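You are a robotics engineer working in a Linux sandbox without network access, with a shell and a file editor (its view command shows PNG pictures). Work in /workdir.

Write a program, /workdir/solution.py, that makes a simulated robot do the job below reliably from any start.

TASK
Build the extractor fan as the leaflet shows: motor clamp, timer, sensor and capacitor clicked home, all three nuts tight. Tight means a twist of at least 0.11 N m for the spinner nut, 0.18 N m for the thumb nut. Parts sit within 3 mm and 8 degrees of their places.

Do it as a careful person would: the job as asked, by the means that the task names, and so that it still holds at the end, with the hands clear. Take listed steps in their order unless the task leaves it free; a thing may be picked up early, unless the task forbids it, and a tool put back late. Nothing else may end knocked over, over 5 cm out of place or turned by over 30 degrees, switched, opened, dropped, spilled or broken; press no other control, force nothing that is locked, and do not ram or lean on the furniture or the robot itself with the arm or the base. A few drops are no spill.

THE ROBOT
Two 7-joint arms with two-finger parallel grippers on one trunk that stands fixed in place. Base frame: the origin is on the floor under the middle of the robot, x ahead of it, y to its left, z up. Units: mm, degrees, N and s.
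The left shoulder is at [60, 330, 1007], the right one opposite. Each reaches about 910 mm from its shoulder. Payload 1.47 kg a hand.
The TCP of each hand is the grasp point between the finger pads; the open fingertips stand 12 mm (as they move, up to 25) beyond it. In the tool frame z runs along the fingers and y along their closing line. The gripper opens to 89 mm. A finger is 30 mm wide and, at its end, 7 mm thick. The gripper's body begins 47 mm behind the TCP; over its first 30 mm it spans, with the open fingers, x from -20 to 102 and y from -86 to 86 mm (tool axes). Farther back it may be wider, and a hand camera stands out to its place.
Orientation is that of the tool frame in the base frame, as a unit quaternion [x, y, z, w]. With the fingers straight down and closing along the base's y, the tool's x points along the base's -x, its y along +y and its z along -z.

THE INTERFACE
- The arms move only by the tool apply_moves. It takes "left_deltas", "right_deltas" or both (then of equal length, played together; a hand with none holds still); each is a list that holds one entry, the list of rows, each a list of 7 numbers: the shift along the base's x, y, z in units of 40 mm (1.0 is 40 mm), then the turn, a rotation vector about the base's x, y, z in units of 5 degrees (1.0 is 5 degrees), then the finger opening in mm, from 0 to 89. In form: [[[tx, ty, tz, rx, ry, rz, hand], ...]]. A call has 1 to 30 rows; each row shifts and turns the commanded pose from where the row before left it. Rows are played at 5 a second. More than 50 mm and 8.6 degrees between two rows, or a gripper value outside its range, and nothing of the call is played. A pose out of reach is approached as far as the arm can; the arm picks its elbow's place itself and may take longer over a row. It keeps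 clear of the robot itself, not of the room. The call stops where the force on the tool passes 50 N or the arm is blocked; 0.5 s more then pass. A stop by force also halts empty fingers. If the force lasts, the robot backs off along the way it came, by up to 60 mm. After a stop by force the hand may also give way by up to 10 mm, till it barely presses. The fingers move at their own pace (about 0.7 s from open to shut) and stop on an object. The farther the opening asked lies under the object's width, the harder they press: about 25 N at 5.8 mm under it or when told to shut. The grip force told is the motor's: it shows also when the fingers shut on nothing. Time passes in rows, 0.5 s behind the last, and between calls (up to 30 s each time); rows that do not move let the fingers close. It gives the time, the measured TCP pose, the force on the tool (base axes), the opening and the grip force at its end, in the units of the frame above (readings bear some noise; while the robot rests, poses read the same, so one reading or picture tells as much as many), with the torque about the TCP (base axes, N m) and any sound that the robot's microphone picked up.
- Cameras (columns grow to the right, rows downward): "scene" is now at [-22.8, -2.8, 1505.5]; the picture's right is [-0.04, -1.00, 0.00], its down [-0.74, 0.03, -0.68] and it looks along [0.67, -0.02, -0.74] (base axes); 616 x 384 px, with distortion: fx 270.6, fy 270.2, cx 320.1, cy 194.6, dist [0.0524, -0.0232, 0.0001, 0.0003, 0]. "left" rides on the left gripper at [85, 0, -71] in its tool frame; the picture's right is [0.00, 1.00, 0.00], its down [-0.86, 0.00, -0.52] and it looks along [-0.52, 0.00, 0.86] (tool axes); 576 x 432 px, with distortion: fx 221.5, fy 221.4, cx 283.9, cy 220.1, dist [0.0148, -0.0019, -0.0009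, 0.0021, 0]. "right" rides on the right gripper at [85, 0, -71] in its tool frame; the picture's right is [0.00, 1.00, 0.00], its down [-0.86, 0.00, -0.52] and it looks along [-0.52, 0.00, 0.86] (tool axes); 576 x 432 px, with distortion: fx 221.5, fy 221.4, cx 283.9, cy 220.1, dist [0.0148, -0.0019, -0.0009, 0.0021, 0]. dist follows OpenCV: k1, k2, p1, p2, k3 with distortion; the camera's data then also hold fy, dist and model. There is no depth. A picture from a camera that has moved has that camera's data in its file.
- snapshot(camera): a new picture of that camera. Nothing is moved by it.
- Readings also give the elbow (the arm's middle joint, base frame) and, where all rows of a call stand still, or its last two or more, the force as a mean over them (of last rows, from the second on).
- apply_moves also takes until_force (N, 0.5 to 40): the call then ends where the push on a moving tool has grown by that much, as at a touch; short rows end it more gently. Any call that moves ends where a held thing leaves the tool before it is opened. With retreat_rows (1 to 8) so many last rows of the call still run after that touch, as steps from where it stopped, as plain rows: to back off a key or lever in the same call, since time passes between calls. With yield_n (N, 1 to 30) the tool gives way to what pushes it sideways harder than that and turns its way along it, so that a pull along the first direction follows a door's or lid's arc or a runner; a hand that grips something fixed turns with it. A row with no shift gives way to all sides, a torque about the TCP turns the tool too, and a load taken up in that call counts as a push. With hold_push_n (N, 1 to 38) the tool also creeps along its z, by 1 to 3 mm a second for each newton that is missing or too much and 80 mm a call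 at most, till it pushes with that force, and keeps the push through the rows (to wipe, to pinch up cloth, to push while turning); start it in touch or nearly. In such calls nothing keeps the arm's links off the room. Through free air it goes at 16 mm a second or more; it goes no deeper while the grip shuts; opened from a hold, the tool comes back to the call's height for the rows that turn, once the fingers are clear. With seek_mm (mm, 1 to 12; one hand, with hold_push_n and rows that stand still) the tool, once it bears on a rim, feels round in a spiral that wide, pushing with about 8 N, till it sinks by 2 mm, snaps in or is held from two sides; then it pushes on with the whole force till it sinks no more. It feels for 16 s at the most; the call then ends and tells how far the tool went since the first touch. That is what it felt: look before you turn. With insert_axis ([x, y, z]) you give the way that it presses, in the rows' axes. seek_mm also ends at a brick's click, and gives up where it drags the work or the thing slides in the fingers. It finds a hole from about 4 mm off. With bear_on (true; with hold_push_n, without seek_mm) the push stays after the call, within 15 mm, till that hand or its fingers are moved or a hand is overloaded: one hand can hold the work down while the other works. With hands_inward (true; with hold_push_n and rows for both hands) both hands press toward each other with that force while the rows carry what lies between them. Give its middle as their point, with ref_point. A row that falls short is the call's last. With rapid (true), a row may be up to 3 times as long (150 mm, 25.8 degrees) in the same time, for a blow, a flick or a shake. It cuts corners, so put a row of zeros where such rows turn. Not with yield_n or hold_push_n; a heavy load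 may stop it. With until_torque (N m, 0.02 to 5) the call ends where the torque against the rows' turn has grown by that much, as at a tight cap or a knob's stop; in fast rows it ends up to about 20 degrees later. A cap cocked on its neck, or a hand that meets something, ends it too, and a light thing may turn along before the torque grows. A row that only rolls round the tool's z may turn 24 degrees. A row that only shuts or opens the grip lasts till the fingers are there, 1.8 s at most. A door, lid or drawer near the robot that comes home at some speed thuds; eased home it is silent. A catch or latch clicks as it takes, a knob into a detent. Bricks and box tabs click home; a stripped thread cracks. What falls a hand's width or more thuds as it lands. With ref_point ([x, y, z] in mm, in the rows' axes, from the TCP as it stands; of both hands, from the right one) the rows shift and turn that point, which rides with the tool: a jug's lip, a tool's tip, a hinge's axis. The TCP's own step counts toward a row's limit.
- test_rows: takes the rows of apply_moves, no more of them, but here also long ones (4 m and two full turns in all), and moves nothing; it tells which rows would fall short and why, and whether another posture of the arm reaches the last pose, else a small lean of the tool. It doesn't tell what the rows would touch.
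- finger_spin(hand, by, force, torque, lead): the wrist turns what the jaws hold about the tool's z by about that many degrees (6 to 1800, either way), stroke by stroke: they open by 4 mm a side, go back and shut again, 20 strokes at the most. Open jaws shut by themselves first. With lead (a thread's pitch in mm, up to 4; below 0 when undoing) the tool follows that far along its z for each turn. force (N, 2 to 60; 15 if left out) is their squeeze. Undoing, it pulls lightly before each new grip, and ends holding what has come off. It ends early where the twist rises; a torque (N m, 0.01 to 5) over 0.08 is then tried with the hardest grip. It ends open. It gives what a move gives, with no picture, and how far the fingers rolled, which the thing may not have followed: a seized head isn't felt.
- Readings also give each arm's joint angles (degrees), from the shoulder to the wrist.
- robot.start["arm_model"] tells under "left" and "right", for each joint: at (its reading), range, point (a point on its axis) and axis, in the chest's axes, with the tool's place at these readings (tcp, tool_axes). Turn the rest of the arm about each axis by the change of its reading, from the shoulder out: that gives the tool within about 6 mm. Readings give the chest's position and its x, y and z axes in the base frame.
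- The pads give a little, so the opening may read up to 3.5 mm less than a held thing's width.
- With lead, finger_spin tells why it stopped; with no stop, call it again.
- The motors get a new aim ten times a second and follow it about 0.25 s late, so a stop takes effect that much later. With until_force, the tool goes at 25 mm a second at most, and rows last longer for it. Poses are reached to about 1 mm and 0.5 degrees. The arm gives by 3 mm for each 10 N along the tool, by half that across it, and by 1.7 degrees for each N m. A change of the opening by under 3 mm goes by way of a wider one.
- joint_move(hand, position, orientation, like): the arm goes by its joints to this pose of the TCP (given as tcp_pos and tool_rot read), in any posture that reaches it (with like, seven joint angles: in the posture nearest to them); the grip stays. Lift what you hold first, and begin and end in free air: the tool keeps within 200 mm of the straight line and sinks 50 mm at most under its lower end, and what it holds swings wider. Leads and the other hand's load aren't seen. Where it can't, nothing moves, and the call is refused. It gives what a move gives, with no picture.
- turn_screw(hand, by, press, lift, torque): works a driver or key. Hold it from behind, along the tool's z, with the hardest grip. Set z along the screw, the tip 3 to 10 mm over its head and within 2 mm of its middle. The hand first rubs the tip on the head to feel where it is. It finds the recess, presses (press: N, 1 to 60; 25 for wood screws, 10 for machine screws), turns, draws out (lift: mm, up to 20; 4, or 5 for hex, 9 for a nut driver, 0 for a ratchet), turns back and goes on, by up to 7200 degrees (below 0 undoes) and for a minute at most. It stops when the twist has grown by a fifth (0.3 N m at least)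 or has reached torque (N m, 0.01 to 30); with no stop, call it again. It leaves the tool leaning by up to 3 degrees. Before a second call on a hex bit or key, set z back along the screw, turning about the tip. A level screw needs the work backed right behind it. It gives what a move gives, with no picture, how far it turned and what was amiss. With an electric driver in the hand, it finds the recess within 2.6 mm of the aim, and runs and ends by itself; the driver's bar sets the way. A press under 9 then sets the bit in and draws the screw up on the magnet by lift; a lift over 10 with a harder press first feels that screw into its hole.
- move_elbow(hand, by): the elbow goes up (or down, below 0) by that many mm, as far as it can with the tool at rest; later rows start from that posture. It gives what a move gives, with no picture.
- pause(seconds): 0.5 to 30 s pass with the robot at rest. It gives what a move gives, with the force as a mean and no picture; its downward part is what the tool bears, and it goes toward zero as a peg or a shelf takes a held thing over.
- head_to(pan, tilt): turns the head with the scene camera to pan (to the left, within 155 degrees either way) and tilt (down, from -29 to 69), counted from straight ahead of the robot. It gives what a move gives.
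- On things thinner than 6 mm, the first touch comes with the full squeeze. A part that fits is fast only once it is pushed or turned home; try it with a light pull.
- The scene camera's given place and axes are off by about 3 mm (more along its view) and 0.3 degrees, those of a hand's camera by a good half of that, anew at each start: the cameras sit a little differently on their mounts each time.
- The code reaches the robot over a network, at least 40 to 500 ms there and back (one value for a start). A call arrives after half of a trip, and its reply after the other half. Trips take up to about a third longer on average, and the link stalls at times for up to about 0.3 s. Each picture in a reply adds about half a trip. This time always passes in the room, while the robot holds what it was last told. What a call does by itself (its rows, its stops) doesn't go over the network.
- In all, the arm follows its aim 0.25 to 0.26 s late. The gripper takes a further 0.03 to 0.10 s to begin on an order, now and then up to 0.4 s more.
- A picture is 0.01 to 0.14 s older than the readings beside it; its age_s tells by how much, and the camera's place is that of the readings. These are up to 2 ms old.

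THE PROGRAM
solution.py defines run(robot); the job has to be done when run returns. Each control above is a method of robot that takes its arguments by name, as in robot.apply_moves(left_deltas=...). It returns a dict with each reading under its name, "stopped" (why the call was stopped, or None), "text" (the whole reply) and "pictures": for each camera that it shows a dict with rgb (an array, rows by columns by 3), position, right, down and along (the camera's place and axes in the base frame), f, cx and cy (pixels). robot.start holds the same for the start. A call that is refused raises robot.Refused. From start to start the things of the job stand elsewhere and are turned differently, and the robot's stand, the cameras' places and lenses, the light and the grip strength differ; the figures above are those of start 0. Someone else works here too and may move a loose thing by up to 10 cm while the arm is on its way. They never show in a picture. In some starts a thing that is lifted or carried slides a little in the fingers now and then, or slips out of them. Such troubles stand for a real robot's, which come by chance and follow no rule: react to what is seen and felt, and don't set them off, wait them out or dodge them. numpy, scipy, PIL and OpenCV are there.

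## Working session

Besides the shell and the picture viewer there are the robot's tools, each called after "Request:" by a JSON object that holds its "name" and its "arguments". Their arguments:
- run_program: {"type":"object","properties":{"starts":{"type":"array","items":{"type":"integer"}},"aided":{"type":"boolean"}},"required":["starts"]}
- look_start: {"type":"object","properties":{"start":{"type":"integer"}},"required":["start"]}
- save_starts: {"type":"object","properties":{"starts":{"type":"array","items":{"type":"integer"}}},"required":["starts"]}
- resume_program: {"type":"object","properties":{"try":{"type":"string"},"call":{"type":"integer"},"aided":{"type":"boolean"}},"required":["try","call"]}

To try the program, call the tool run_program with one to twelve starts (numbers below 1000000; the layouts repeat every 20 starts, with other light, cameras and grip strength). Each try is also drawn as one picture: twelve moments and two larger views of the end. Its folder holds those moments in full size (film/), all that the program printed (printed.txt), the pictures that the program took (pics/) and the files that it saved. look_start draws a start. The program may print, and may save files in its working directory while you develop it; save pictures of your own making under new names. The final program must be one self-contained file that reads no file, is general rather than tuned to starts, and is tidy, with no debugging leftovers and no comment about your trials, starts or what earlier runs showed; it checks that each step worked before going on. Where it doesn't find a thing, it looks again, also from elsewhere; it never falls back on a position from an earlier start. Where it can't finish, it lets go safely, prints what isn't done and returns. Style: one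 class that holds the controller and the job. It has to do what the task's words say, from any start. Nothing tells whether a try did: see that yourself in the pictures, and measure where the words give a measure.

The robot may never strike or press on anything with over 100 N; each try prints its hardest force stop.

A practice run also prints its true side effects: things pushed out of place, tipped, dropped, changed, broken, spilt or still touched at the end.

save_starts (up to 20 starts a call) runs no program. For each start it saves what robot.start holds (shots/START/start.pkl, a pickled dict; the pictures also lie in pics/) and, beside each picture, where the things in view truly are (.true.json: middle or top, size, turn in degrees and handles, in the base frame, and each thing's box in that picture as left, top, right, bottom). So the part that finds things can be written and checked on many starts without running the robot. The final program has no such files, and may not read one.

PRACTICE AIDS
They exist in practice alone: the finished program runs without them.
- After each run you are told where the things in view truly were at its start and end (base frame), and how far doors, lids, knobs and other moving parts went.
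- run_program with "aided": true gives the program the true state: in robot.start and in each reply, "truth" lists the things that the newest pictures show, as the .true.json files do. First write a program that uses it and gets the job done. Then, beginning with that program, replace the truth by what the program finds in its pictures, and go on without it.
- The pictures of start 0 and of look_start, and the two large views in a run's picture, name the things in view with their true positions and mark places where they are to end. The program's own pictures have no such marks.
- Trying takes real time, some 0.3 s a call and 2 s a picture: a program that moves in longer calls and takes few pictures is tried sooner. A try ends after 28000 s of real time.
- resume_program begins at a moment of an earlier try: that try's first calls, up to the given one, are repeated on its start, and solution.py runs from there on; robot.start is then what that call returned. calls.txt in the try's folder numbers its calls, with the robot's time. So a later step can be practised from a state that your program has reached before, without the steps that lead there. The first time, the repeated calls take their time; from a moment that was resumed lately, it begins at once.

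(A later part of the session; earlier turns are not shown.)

View /workdir/dev/t.png

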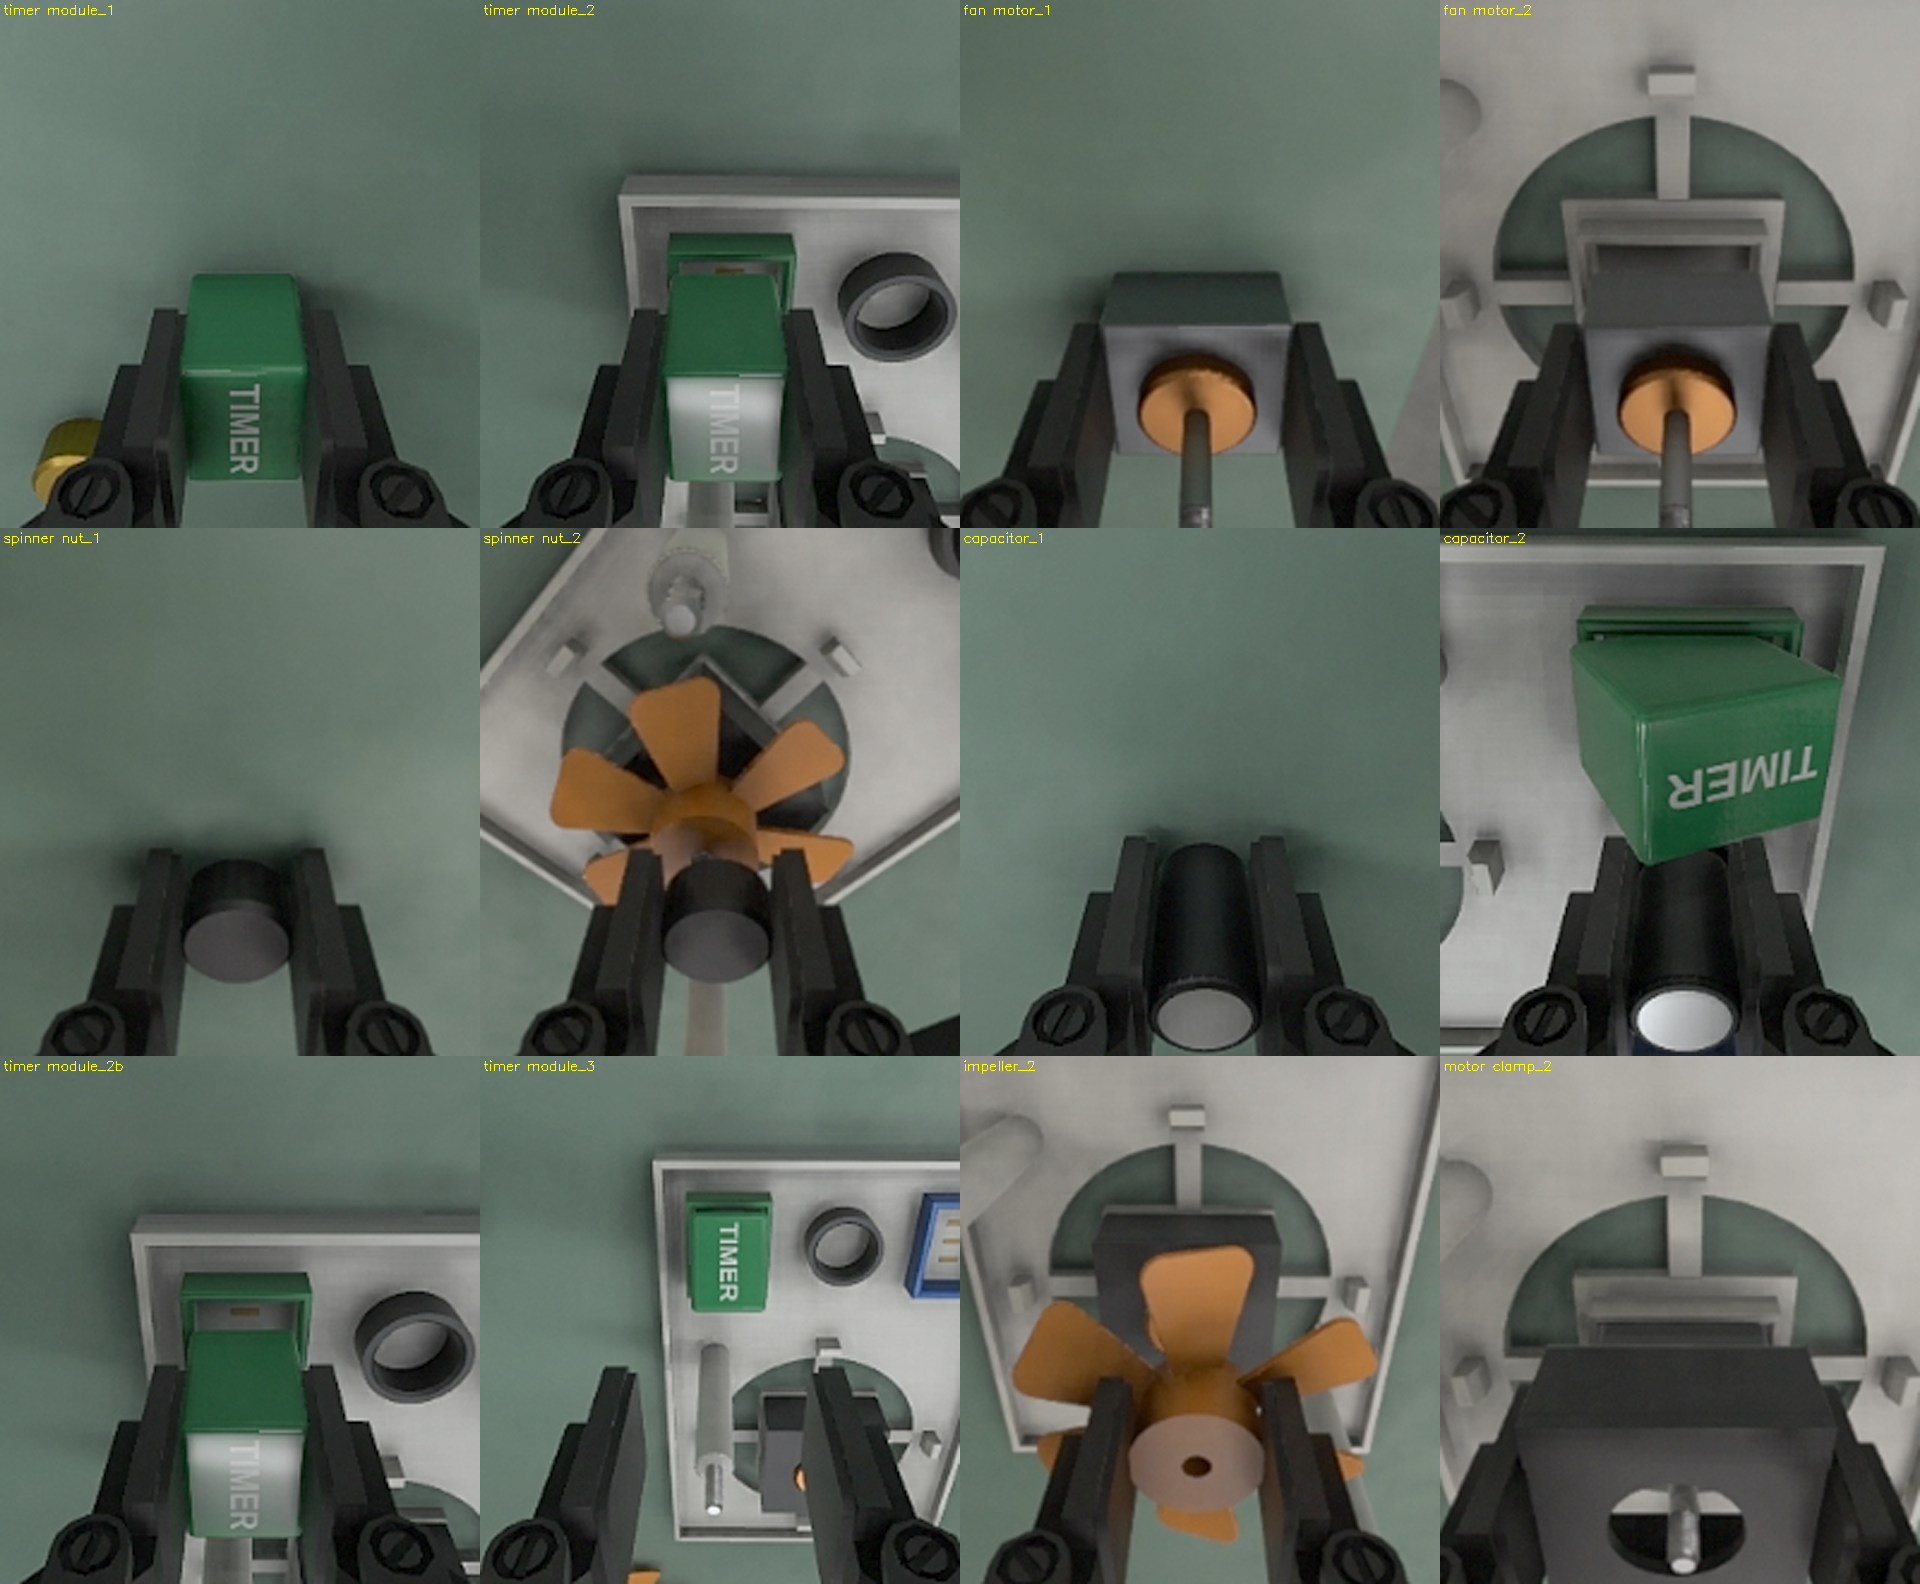

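```bash
cd /workdir; ls; ls dev runs; wc -l dev/*.py; cat dev/base.py
```

```text
dev
pics
runs
shots
solution.py
start0
dev:
base.py
cam.py
colstat.py
exp1.py
fing.py
fith.py
fith2.py
fitp.py
hpar.pkl
hpar2.pkl
layouts.py
mask89.npy
mont.py
pp.sh
rect.py
run1.py
scenes0.png
scenes1.png
t.png
t2.png
vis.py

runs:
002_start1
003_start2
004_start2
005_start2
   47 dev/base.py
   25 dev/cam.py
   31 dev/colstat.py
   95 dev/exp1.py
   24 dev/fing.py
   34 dev/fith.py
   10 dev/fith2.py
   41 dev/fitp.py
   12 dev/layouts.py
   21 dev/mont.py
   13 dev/rect.py
   18 dev/run1.py
  128 dev/vis.py
  499 total
import numpy as np, cv2, pickle, time
from scipy.spatial.transform import Rotation as Rot
DOWN=Rot.from_quat([0,1,0,0])
SH={'left':np.array([60,330,1007.]),'right':np.array([60,-330,1007.])}
def Rz(a): return Rot.from_euler('z',a,degrees=True)
def down(yaw,pitch=0): return Rz(yaw)*Rot.from_euler('y',-pitch,degrees=True)*DOWN
def wrap(a): return (a+180)%360-180
def az(h,p): return np.degrees(np.arctan2(p[1]-SH[h][1],p[0]-SH[h][0]))
def split(R):
    z=R.apply([0,0,1]); ax=np.cross([0,0,-1],z); n=np.linalg.norm(ax)
    t=ax/n*np.arctan2(n,-z[2]) if n>1e-9 else np.zeros(3)
    y=(Rot.from_rotvec(-t)*R).apply([0,1,0]); return np.degrees(np.arctan2(-y[0],y[1])),t
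class Dev:
    def __init__(s,robot):
        s.r=robot; s.last=robot.start; s.n=0
        s.open={h:min(89,robot.start[h+'_opening']) for h in ('left','right')}
    def pos(s,h): return np.array(s.last[h+'_tcp_pos'],float)
    def rot(s,h): return Rot.from_quat(s.last[h+'_tool_rot'])
    def yaw(s,h): return split(s.rot(h))[0]
    def psi(s,h):
        g=az(h,s.pos(h))+180+s.last[h+'_joint angles'][6]*(1 if h=='left' else -1)
        return g+wrap(s.yaw(h)-g)
    def show(s,h,tag=''):
        L=s.last
        print(tag,'t',L['t'],'p',L[h+'_tcp_pos'],'yaw %.2f'%s.yaw(h),'tilt',np.degrees(split(s.rot(h))[1][:2]).round(1),'F',L[h+'_force'],'M',L[h+'_moment'],'o',L[h+'_opening'],L[h+'_gripper_force'],'q',[round(q) for q in L[h+'_joint angles']],'stop',L['stopped'],{k:v for k,v in L.items() if not any(k.startswith(x) for x in ('left_','right_','chest','head','truth','text','stopped','pictures','left joints','right joints')) and k!='t'})
    def rows(s,h,rows,**k):
        s.last=s.r.apply_moves(**{h+'_deltas':[[list(map(float,r)) for r in rows]]},**k); return s.last
    def rel(s,h,d,n=1,o=None,turn=0,still=0,**k):
        if o is not None: s.open[h]=o
        return s.rows(h,[[*(np.array(d)/40/n),0,0,turn/5/n,s.open[h]]]*n+[[0]*6+[s.open[h]]]*still,**k)
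    def go(s,h,p=None,R=None,o=None,step=45,still=1,**k):
        p=s.pos(h) if p is None else np.array(p,float); R=s.rot(h) if R is None else R
        if o is not None: s.open[h]=o
        y0=s.psi(h); t0=split(s.rot(h))[1]; y1,t1=split(R); y1=az(h,p)+(y1-az(h,p))%360
        d=p-s.pos(h)
        n=int(max(1,np.ceil(np.linalg.norm(d)/step),np.ceil((abs(y1-y0)+np.degrees(np.linalg.norm(t1-t0)))/8.3)))
        Rs=[Rot.from_rotvec(t0+(t1-t0)*i/n)*down(y0+(y1-y0)*i/n) for i in range(n+1)]
        rows=[[*(d/n/40),*((Rs[i+1]*Rs[i].inv()).as_rotvec(degrees=True)/5),s.open[h]] for i in range(n)]+[[0]*6+[s.open[h]]]*still
        for i in range(0,len(rows),30): s.rows(h,rows[i:i+30],**k)
        return s.last
    def snap(s,c,name):
        r=s.r.snapshot(camera=c); p=r['pictures'][c]
        pickle.dump({'pic':p,'truth':r.get('truth'),'hand':c,'last':{k:v for k,v in s.last.items() if k!='pictures'}},open(name+'.pkl','wb')); return p
    def view(s,h,target,dist,yaw,pitch,name,off=(0,0)):
        R=down(yaw,pitch); al=R.apply([-.5185,0,.855])
        c=np.array(target,float)-al*dist+R.apply([-.855,0,-.5185])*off[0]
        s.go(h,c-R.apply([85,0,-71]),R,still=3); s.show(h,name); return s.snap(h,name)
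```

```bash
cd /workdir; cat dev/vis.py; cat dev/exp1.py; cat dev/run1.py; cat dev/mont.py; cat dev/pp.sh; cat dev/layouts.py
```

```text
import numpy as np, cv2, pickle
from scipy.spatial.transform import Rotation as Rot
from scipy.optimize import least_squares
def pose(p=(0,0,0),yaw=0,rv=None):
    T=np.eye(4); T[:3,3]=p; T[:3,:3]=Rot.from_euler('z',yaw,degrees=True).as_matrix() if rv is None else Rot.from_rotvec(rv,degrees=True).as_matrix(); return T
inv=np.linalg.inv
def mv(T,X): return X@T[:3,:3].T+T[:3,3]
def rect(a,b,x=0,y=0): return np.array([[-a,-b],[a,-b],[a,b],[-a,b]])/2+[x,y]
def disc(d,x=0,y=0): return np.array([x,y,d/2])
def solid(m,outer,z0,z1,hole=None,at=None): return dict(m=m,outer=outer,hole=hole,z=(z0,z1),at=np.eye(4) if at is None else at)
def span(s,o,d):
    if s.ndim==1:
        e=o[:2]-s[:2]; a=d[:,0]**2+d[:,1]**2+1e-12; b=d[:,:2]@e; q=b*b-a*(e@e-s[2]**2)
        r=np.sqrt(np.maximum(q,0)); return np.where(q>0,(-b-r)/a,np.inf),np.where(q>0,(-b+r)/a,-np.inf)
    e=np.roll(s,-1,0)-s; n=np.c_[e[:,1],-e[:,0]]; den=n@d[:,:2].T; den[den==0]=1e-12
    t=((s-o[:2])*n).sum(1)[:,None]/den
    return np.where(den<0,t,-np.inf).max(0),np.where(den>0,t,np.inf).min(0)
def cast(solids,d):
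    """solids: list of (solid, T_cam_solid); d rays in cam frame with z=1"""
    depth=np.full(len(d),np.inf); idx=np.full(len(d),-1); cap=np.zeros(len(d),bool)
    for i,(s,T) in enumerate(solids):
        o=-T[:3,3]@T[:3,:3]; e=d@T[:3,:3]; ez=np.where(e[:,2]==0,1e-12,e[:,2])
        a,b=(s['z'][0]-o[2])/ez,(s['z'][1]-o[2])/ez; zi=np.minimum(a,b)
        t0,t1=span(s['outer'],o,e); t0=np.maximum(t0,zi); t1=np.minimum(t1,np.maximum(a,b))
        if s['hole'] is not None:
            u0,u1=span(s['hole'],o,e); t0=np.where((t0>=u0)&(t0<u1),u1,t0)
        hit=(t0<t1)&(t0>0)&(t0<depth)
        depth[hit]=t0[hit]; idx[hit]=i; cap[hit]=(t0==zi)[hit]
    return depth,idx,cap
def outline(s,eye,step,counts=None):
    P=[];D=[];z0,z1=s['z']; cs=[]
    def N(L):
        n=counts.pop(0) if counts is not None else max(1,int(L/step)); cs.append(n); return n
    def seg(a,b):
        a=np.array(a);b=np.array(b);L=np.linalg.norm(b-a); n=N(L)
        P.append(a+(b-a)*((np.arange(n)+.5)/n)[:,None]); D.append(np.tile((b-a)/L,(n,1)))
    for c in (s['outer'],s['hole']):
        if c is None: continue
        if c.ndim==1:
            n=max(12,N(2*np.pi*c[2])); a=np.arange(n)*2*np.pi/n
            for z in (z0,z1):
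                P.append(np.c_[c[0]+c[2]*np.cos(a),c[1]+c[2]*np.sin(a),np.full(n,z)]); D.append(np.c_[-np.sin(a),np.cos(a),np.zeros(n)])
            if c is s['outer']:
                e=eye[:2]-c[:2]; h=np.arccos(min(1,c[2]/np.linalg.norm(e)))
                for a in np.arctan2(e[1],e[0])+np.array([h,-h]):
                    q=c[:2]+c[2]*np.array([np.cos(a),np.sin(a)]); seg([*q,z0],[*q,z1])
        else:
            for a,b in zip(c,np.roll(c,-1,0)):
                seg([*a,z0],[*b,z0]); seg([*a,z1],[*b,z1]); seg([*a,z0],[*a,z1])
    return mv(s['at'],np.vstack(P)),np.vstack(D)@s['at'][:3,:3].T,cs
def camT(p):
    u,_,v=np.linalg.svd(np.array([p['right'],p['down'],p['along']]).T); T=np.eye(4); T[:3,:3]=u@v; T[:3,3]=p['position']; return T
def px(p,c):
    x=c[...,0]/c[...,2]; y=c[...,1]/c[...,2]; k1,k2,p1,p2,k3=p['dist']; r=x*x+y*y
    g=1+k1*r+k2*r*r+k3*r**3
    return np.stack([p['f']*(x*g+2*p1*x*y+p2*(r+2*x*x))+p['cx'],p['fy']*(y*g+p1*(r+2*y*y)+2*p2*x*y)+p['cy']],-1)
def rays(p,uv):
    K=np.array([[p['f'],0,p['cx']],[0,p['fy'],p['cy']],[0,0,1.]])
    n=cv2.undistortPoints(np.asarray(uv,float).reshape(-1,1,2),K,np.array(p['dist'],float)).reshape(-1,2)
    return np.c_[n,np.ones(len(n))]
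COL=dict(table=(78,98,84),white=(165,162,155),blue=(50,80,140),green=(40,100,55),black=(35,35,35),grey=(85,85,88),steel=(120,120,120),copper=(130,70,30),orange=(170,90,35),brass=(100,80,20),iron=(60,60,63),finger=(22,22,22),dark=(40,20,5))
TABLE=solid('table',rect(4000,4000),-30,0)
def sample(img,uv):
    s=uv.shape[:-1]; u=uv.reshape(len(uv),-1,2).astype(np.float32)
    return cv2.remap(img,u[...,0],u[...,1],cv2.INTER_CUBIC,borderMode=cv2.BORDER_REPLICATE).reshape(*s,-1)
def edges(p,model,Tco,others,mask=None,step=2.,creases=False):
    """returns index, counts, uv, normal, contrast for visible outline samples"""
    eye=inv(Tco)[:3,3]; st=step*np.linalg.norm(eye)/p['f']
    O=[outline(s,mv(inv(s['at']),eye),st) for s in model]
    P=np.vstack([o[0] for o in O]); D=np.vstack([o[1] for o in O])
    c=mv(Tco,P); uv=px(p,c); t=px(p,mv(Tco,P+.1*D))-uv; t/=np.linalg.norm(t,axis=1)[:,None]+1e-12; n=np.c_[-t[:,1],t[:,0]]
    H,W=p['rgb'].shape[:2]
    k=np.flatnonzero((c[:,2]>20)&(np.abs(c[:,:2]).max(1)<1.6*c[:,2])&(uv[:,0]>5)&(uv[:,0]<W-6)&(uv[:,1]>5)&(uv[:,1]<H-6))
    if mask is not None: k=k[~mask[uv[k,1].round().astype(int),uv[k,0].round().astype(int)]]
    S=[(s,Tco@s['at']) for s in model]+others
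    dep,_,_=cast(S,c[k]/c[k,2:]); k=k[dep>c[k,2]-.3]
    col=np.array([COL[s['m']] for s,_ in S]+[COL['table']],float)
    _,a,ca=cast(S,rays(p,uv[k]+.8*n[k])); _,b,cb=cast(S,rays(p,uv[k]-.8*n[k]))
    con=col[a]-col[b]; ok=np.abs(con).max(1)>0
    if creases:
        cr=~ok&(ca!=cb); con[cr]=(col[a]*.3*(ca.astype(float)-cb)[:,None])[cr]; ok|=cr
    k=k[ok]
    return k,[o[2] for o in O],P[k],uv[k],n[k],con[ok]
def search(img,uv,n,con,R):
    s=np.arange(-R-1,R+1.01,.25); t=np.c_[n[:,1],-n[:,0]]
    pr=sum(sample(img,uv[:,None]+s[None,:,None]*n[:,None]+j*t[:,None]) for j in (-.7,0,.7))/3
    g=pr[:,4:]-pr[:,:-4]; s=s[2:-2]
    big=np.abs(con.mean(1))>25
    m=np.where(big[:,None],(g*(con/np.linalg.norm(con,axis=1)[:,None])[:,None]).sum(2),np.linalg.norm(g,axis=2))
    pk=(m[:,1:-1]>=m[:,:-2])&(m[:,1:-1]>m[:,2:])
    sc=np.where(pk,m[:,1:-1]*np.exp(-.5*(s[1:-1]/R)**2*2),0); i=sc.argmax(1)+1; r=np.arange(len(m))
    a,b,c=m[r,i-1],m[r,i],m[r,i+1]
    off=s[i]+.25*np.clip(.5*(a-c)/np.minimum(a-2*b+c,-1e-6),-1,1)
    return off,np.where(sc.max(1)>0,b,0)
def prep(p): return cv2.GaussianBlur(p['rgb'].astype(np.float32),(0,0),.6)
def draw(p,uv,out=None,off=None,n=None,s=4,crop=None,gamma=.7):
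    if crop is None: crop=[*np.maximum(uv.min(0)-8,0).astype(int),*(uv.max(0)+8).astype(int)]
    im=cv2.resize(p['rgb'][crop[1]:crop[3],crop[0]:crop[2]],None,fx=s,fy=s,interpolation=cv2.INTER_CUBIC)
    im=(255*(im/255.)**gamma).astype(np.uint8)
    for i,q in enumerate(uv):
        a=(q-crop[:2]+.5)*s-.5; cv2.circle(im,tuple(np.round(a).astype(int)),1,(255,0,0),-1)
    return im
def offline(obs,build,par,free,iters=(3,2,1.5,1.5,1.5),creases=False,verbose=True):
    """obs: list of dict(p, Tco=fn(par), others=fn(par), mask). fits par[free]"""
    par=dict(par)
    for R in iters:
        M=build(par); E=[]
        for o in obs:
            p=o['p']; M=(o.get('build') or build)(par)
            k,cs,P,uv,n,con=edges(p,M,o['Tco'](par),o['others'](par),o.get('mask'),creases=creases)
            off,st=search(o.setdefault('img',prep(p)),uv,n,con,R); w=np.clip((st-3)/10,0,1)
            E.append((k,cs,uv+off[:,None]*n,n,w)); o['uv']=uv; o['off']=off; o['w']=w; o['n']=n
        def res(x):
            q=dict(par); q.update(zip(free,x)); out=[]
            for o,(k,cs,tg,n,w) in zip(obs,E):
                M=(o.get('build') or build)(q); T=o['Tco'](q); eye=inv(T)[:3,3]
                P=np.vstack([outline(s,mv(inv(s['at']),eye),1,list(c))[0] for s,c in zip(M,cs)])[k]
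                out.append(((px(o['p'],mv(T,P))-tg)*n).sum(1)*w)
            return np.concatenate(out+[(x-x0)*.05])
        x0=np.array([par[f] for f in free],float); x=x0.copy()
        r=res(x); J=np.array([(res(x+.01*e)-r)/.01 for e in np.eye(len(x))]).T; dx=np.zeros(len(x))
        for _ in range(8):
            e=r+J@dx; w=1/(1+(e/(.25*R))**2); dx=-np.linalg.solve(J.T@(J*w[:,None]),J.T@(r*w))
        par.update(zip(free,x+dx)); e=r+J@dx
        if verbose: print('R',R,'n',len(r),'med',np.median(np.abs(e)).round(3))
    sd=np.sqrt(np.diag(inv(J.T@(J*w[:,None]))))*.3
    if verbose: print(', '.join(f'{f}={par[f]:.2f}({s:.2f})' for f,s in zip(free,sd)))
    return par
# ---- experiment
TZ=740
def blade(i): return solid('orange',np.array([[12,-5.6],[43.5,-13],[43.5,13],[12,5.6]]),-1,1,at=pose([0,0,5.5],60*i)@pose(rv=[19.4,0,0]))
def housing():
    fx=-34;fl=4.3
    M=[solid('white',rect(216,148),0,fl,disc(100,fx)),solid('white',rect(215.6,147.6),0,12,rect(210,142)),solid('white',rect(104,8,fx),0,fl),solid('white',rect(8,104,fx),0,fl),solid('white',rect(56,56,fx),0,fl),
       solid('white',rect(47,47,fx),fl,14,rect(41,41,fx)),solid('black',disc(29.5,74),fl,16.3,disc(23,74))]
    for m,s in (('green',1),('blue',-1)):
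        M+=[solid(m,rect(41,33,74,s*46),fl,16.3,rect(35,27,74,s*46)),solid('white',disc(14,fx+s*50.91,s*50.91),fl,74),solid('white',disc(6,fx+s*50.91,s*50.91),74,94)]
    return M
def grille():
    M=[solid('white',disc(117),0,3,disc(101)),solid('white',disc(28),0,21)]
    for i in range(-4,5): M.append(solid('white',rect(2*np.sqrt(52**2-(i*10)**2),2,0,i*10),0,3))
    for s in (1,-1): M+=[solid('white',disc(24,s*50.91,s*50.91),0,3,disc(7.8,s*50.91,s*50.91)),solid('white',rect(14,15.7,s*59),0,3,at=pose(yaw=45))]
    return M
MOD={'fan housing':housing(),'fan motor':[solid('iron',rect(39,39),0.3,21.4),solid('copper',disc(24.6),22,29.7)],'motor clamp':[solid('black',rect(54.8,54.8),0,25)],
'spinner nut':[solid('black',disc(25.8),0.6,15.2)],'impeller':[solid('orange',disc(30),0,21.7),solid('dark',disc(6.3),0,21.8)]+[blade(i) for i in range(6)],'duct ring':[solid('grey',disc(107.4),0,69.5,disc(100))],
'capacitor':[solid('black',disc(21.8),0.5,39.4),solid('white',disc(17),30,40)],'humidity sensor':[solid('blue',rect(32.8,24.8),0.6,35.4)],'timer module':[solid('green',rect(32.8,24.8),0.6,35.4)],'thumb nut':[solid('brass',disc(26),0.8,15)],'fan grille':grille()}
def tip(o): return np.sqrt(55**2-(o/2-9)**2)-30
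COL['hand']=(0,0,0)
def handmask(v,o):
    m=np.zeros((432,576),np.uint8); m[376:]=1; t=tip(o); h=o/2
    for s in (1,-1):
        for (y0,y1,z0,z1,x) in ((-1.5,7.5,-37,0,15.5),(0,11.5,-45,-17,15.5),(0,20,-60,-36,18),(10,40,-68,-50,18)):
            P=np.array([[a,s*(h+b),t+c] for a in (-x,x) for b in (y0,y1) for c in (z0,z1)])
            cv2.fillConvexPoly(m,cv2.convexHull(px(v,mv(inv(NOM),P)).round().astype(np.int32)),1)
    return cv2.dilate(m,np.ones((5,5),np.uint8))>0
NOM=np.eye(4); NOM[:3,:3]=np.array([[0,1,0],[-.8554,0,-.5180],[-.518,0,.8554]]).T; NOM[:3,3]=[85,0,-71]
CAL={'right':pose([-.37,1.35,-.4],rv=[-.19,-.04,-.01]),'left':pose([1.39,-1.11,-.19],rv=[.1,-.11,0])}
def yawof(T): return np.degrees(np.arctan2(T[1,0],T[0,0]))
class X(Dev):
    def __init__(s,robot):
        super().__init__(robot); s.aim={h:s.T(h) for h in SH}; s.W={}
    def T(s,h):
        T=np.eye(4); T[:3,:3]=s.rot(h).as_matrix(); T[:3,3]=s.pos(h); return T
    def to(s,h,T,o=None,step=45,still=0,**k):
        if o is not None: s.open[h]=o
        A=s.aim[h]; y0,t0=split(Rot.from_matrix(A[:3,:3])); g=s.psi(h); y0=g+wrap(y0-g); y1,t1=split(Rot.from_matrix(T[:3,:3])); p=T[:3,3]; y1=az(h,p)+(y1-az(h,p))%360
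        d=p-A[:3,3]
        n=int(max(1,np.ceil(np.linalg.norm(d)/step),np.ceil((abs(y1-y0)+np.degrees(np.linalg.norm(t1-t0)))/8.3)))
        Rs=[Rot.from_rotvec(t0+(t1-t0)*i/n)*down(y0+(y1-y0)*i/n) for i in range(n+1)]
        rows=[[*(d/n/40),*((Rs[i+1]*Rs[i].inv()).as_rotvec(degrees=True)/5),s.open[h]] for i in range(n)]+[[0]*6+[s.open[h]]]*still
        for i in range(0,len(rows),30): s.rows(h,rows[i:i+30],**k)
        s.aim[h]=T.copy()
        if s.last['stopped'] or k.get('hold_push_n'): s.aim[h][2,3]=s.pos(h)[2]
        if any('out of reach' in x for x in s.last): print('SHORT'); s.aim[h]=s.T(h)
    def by(s,h,d,**k): s.to(h,pose(d)@s.aim[h],**k)
    def pic(s,h,name):
        p=s.snap(h,name); p['T']=camT(p)@CAL[h]; p['img']=prep(p); p['mask']=handmask(p,s.last[h+'_opening']); return p
    def fit(s,v,n,T,sig=(20,20,0,0,0,20),extra=(),it=(5,3,2,1.5,1.5)):
        Ci=inv(v['T']); sig=np.array(sig,float); fr=np.flatnonzero(sig); x=np.zeros(6)
        oth=[(q,Ci@Tw@q['at']) for m,Tw in s.W.items() if m!=n for q in MOD[m]]
        f=lambda x:Ci@T@pose(x[:3],rv=x[3:])
        for R in it:
            k,cs,P,uv,nn,con=edges(v,MOD[n]+list(extra),f(x),oth,v['mask']); off,st=search(v['img'],uv,nn,con,R); w0=np.clip((st-2)/8,0,1)
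            J=np.array([((px(v,mv(f(x+.01*np.eye(6)[i]),P))-uv)*nn).sum(1)/.01 for i in fr]).T; dx=np.zeros(len(fr)); w=w0
            for _ in range(6):
                dx=np.linalg.solve(J.T@(J*w[:,None])+np.diag(1/sig[fr]**2),J.T@(off*w)-x[fr]/sig[fr]**2); e=off-J@dx; w=w0/(1+(e/(.25*R))**2)
            x[fr]+=dx
        print('   fit',n,x.round(2),'n',len(e),'good %.2f'%np.mean((np.abs(e)<.7)&(st>3)))
        return T@pose(x[:3],rv=x[3:])
def tool(p,yaw):
    T=np.eye(4); T[:3,:3]=down(yaw).as_matrix(); T[:3,3]=p; return T
def pick(d,h,n,gyaw,width,tipz,off=0,tag='',shut=0):
    T=d.W[n]; c=T[:3,3]; d.by(h,[0,0,max(0,880-d.aim[h][2,3])])
    G=lambda T:tool(T[:3,3]+Rz(yawof(T)+gyaw).apply([0,off,tipz+tip(width)]),yawof(T)+gyaw)
    A=G(T); A[2,3]=880; d.to(h,A,o=min(89,width+24)); d.to(h,pose([0,0,45])@G(T),still=2)
    d.W[n]=T=d.fit(d.pic(h,n+tag+'_0'),n,T,(20,20,0,0,0,20 if n not in('capacitor','spinner nut','thumb nut','duct ring') else 0))
    d.to(h,G(T),step=15,until_force=6); d.show(h,'at '+n); print('   err',(d.pos(h)-d.aim[h][:3,3]).round(2))
    d.by(h,[0,0,0],o=shut,still=2); d.show(h,'shut')
    T=d.fit(d.pic(h,n+tag+'_1'),n,T,(20,20,0,0,0,20 if n not in('capacitor','spinner nut','thumb nut','duct ring') else 0),it=(3,2,1.5))
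    rel=inv(d.T(h))@T; print('   rel',rel[:3,3].round(2)); d.by(h,[0,0,130],step=25); d.show(h,'up'); return rel
def place(d,h,n,rel,seat,syaw,entry,err=(0,0),tag=''):
    H='fan housing'; S=lambda:d.W[H]@pose(seat,syaw)
    def G(dz,e=(0,0)):
        T=pose([e[0],e[1],dz])@S()@inv(rel); return tool(T[:3,3],split(Rot.from_matrix(T[:3,:3]))[0])
    A=G(0); z=max(d.aim[h][2,3],A[2,3]+entry+30); d.by(h,[0,0,z-d.aim[h][2,3]]); A[2,3]=z; d.to(h,A); d.to(h,G(entry+6),step=25,still=2)
    v=d.pic(h,n+tag+'_2'); d.W[n]=d.T(h)@rel; d.W[H]=d.fit(v,H,d.W[H]); d.fit(v,n,d.T(h)@rel,(3,3,3,3,3,3),it=(3,2,1.5)); d.fit(v,n,d.T(h)@rel,(3,3,0,0,0,3),it=(3,2,1.5))
    for e in err:
        d.to(h,G(entry+4,e)); d.to(h,G(-1,e),step=1.5,until_force=4); d.show(h,f'ins {e}'); dz=(d.T(h)@rel)[2,3]-S()[2,3]; print('   above seat',dz.round(2),'err',(d.pos(h)-d.aim[h][:3,3]).round(2))
        if e is not err[-1]:
            d.by(h,[0,0,entry+6-dz],step=5); d.W[n]=d.T(h)@rel; d.W[H]=d.fit(d.pic(h,n+tag+'_2b'),H,d.W[H])
    return S
def press(d,h,n,rel,S):
    for F in (10,20,30):
        d.by(h,[0,0,0],still=6,hold_push_n=F); d.show(h,f'push {F}'); print('   above seat',((d.T(h)@rel)[2,3]-S()[2,3]).round(2))
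        if 'click' in d.last['text']: break
def leave(d,h,n,o,S):
    d.by(h,[0,0,0],o=o,still=1); d.by(h,[0,0,100],step=25); d.show(h,'left'); d.W[n]=S()
    r=d.pic(h,n+'_3'); print('   truth',[(t['name'],t['centre'],t['yaw'],t['tilt'],t['foot_top_z']) for t in pickle.load(open(n+'_3.pkl','rb'))['truth'] if t['name'] in (n,'fan housing')])
def park(d,h): d.to(h,tool([330,480 if h=='left' else -480,1020],90 if h=='left' else -90))
def world(d):
    for t in d.r.snapshot(camera='scene')['truth']:
        if t['name']=='thumb nut' and t['centre'][1]>-300: continue
        d.W[t['name']]=pose([t['centre'][0],t['centre'][1],t['foot_top_z'][0]],t['yaw'])
def run(robot):
    d=X(robot); park(d,'left'); park(d,'right'); world(d); d.snap('scene','scene')
    h='left'; n='fan motor'; rel=pick(d,h,n,90,40,12.5)
    S=place(d,h,n,rel,[-34,0,4],90,10.5,[(2,0),(0,1.2),(0,0)]); press(d,h,n,rel,S); leave(d,h,n,54,S)
    n='motor clamp'; rel=pick(d,h,n,180,55,8,shut=43)
    S=place(d,h,n,rel,[-34,0,4],0,22,[(0,0)]); press(d,h,n,rel,S); leave(d,h,n,68,S); park(d,h)
    h='right'
    n='timer module'; rel=pick(d,h,n,0,26,17)
    S=place(d,h,n,rel,[74,46,4],180,12.5,[(2,0),(0,1.2),(0,0)]); press(d,h,n,rel,S); leave(d,h,n,38,S)
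    n='humidity sensor'; rel=pick(d,h,n,0,26,17)
    S=place(d,h,n,rel,[74,-46,4],0,12.5,[(0,0)]); press(d,h,n,rel,S); leave(d,h,n,38,S)
    n='capacitor'; rel=pick(d,h,n,-135,22,18)
    S=place(d,h,n,rel,[74,0,4],45,12.5,[(2,0),(0,1.2),(0,0)]); press(d,h,n,rel,S); leave(d,h,n,34,S); park(d,h)
    h='left'; n='impeller'; rel=pick(d,h,n,180,30,12)
    S=place(d,h,n,rel,[-34,0,34],0,30,[(2,0),(0,1.2),(0,0)]); leave(d,h,n,42,S)
    n='spinner nut'; rel=pick(d,h,n,-135,26,3)
    S=place(d,h,n,rel,[-34,0,56],0,8,[(0,0)])
    print('CALLS done')
import sys,pickle,numpy as np,cv2
from PIL import Image
def ld(f):
    if f.endswith('.pkl'):
        d=pickle.load(open(f,'rb')); return d['pic']['rgb']
    return np.array(Image.open(f).convert('RGB'))
def mont(files,out,cols=2,crop=None,scale=1,gamma=1,rot=False):
    ims=[]
    for f in files:
        im=ld(f) if isinstance(f,str) else f
        if crop: im=im[crop[1]:crop[3],crop[0]:crop[2]]
        if rot: im=im[::-1,::-1]
        if scale!=1: im=cv2.resize(np.ascontiguousarray(im),None,fx=scale,fy=scale,interpolation=cv2.INTER_CUBIC if scale>1 else cv2.INTER_AREA)
        if gamma!=1: im=(255*(im/255.)**gamma).astype(np.uint8)
        im=np.ascontiguousarray(im)
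        if isinstance(f,str): cv2.putText(im,f.split('/')[-1][:-4],(3,14),0,.45,(255,255,0),1)
        ims.append(im)
    H=max(i.shape[0] for i in ims); W=max(i.shape[1] for i in ims)
    ims=[np.pad(i,((0,H-i.shape[0]),(0,W-i.shape[1]),(0,0))) for i in ims]
    while len(ims)%cols: ims.append(np.zeros_like(ims[0]))
    Image.fromarray(np.vstack([np.hstack(ims[i:i+cols]) for i in range(0,len(ims),cols)])).save(out)
sed -e 's/stopped in row \([0-9]*\) ([a-z]* hand): the force on the tool changed by as much as was asked; the commanded pose now lies on the row.s line, as far along as the tool got/TOUCH\1/' -e "s/{'stops so far[^}]*}//" -e 's/stop None//' -e 's/ q \[[^]]*\]//' -e 's/  */ /g' $1
import json,glob,pickle,numpy as np
def truth(s):
    T={}
    for c in ('scene','left','right'):
        for t in json.load(open(f'/workdir/shots/{s}/pics/000_{c}.true.json'))['things']:
            T[(t['name'],tuple(t['centre']))]=t
    return list(T.values())
if __name__=='__main__':
  for s in range(20):
    st=pickle.load(open(f'shots/{s}/start.pkl','rb'))
    print('---',s,st['left_tcp_pos'],st['right_tcp_pos'],st['head pan, tilt'],st['pictures']['left']['f'],st['pictures']['scene']['f'], st['chest position'])
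    print('; '.join(f"{t['name']} {[int(x) for x in t['centre']]} y{t['yaw']:.0f}"+(f" T{t['tilt']}" if t['tilt'] else '') for t in sorted(truth(s),key=lambda t:t['name'])))
```

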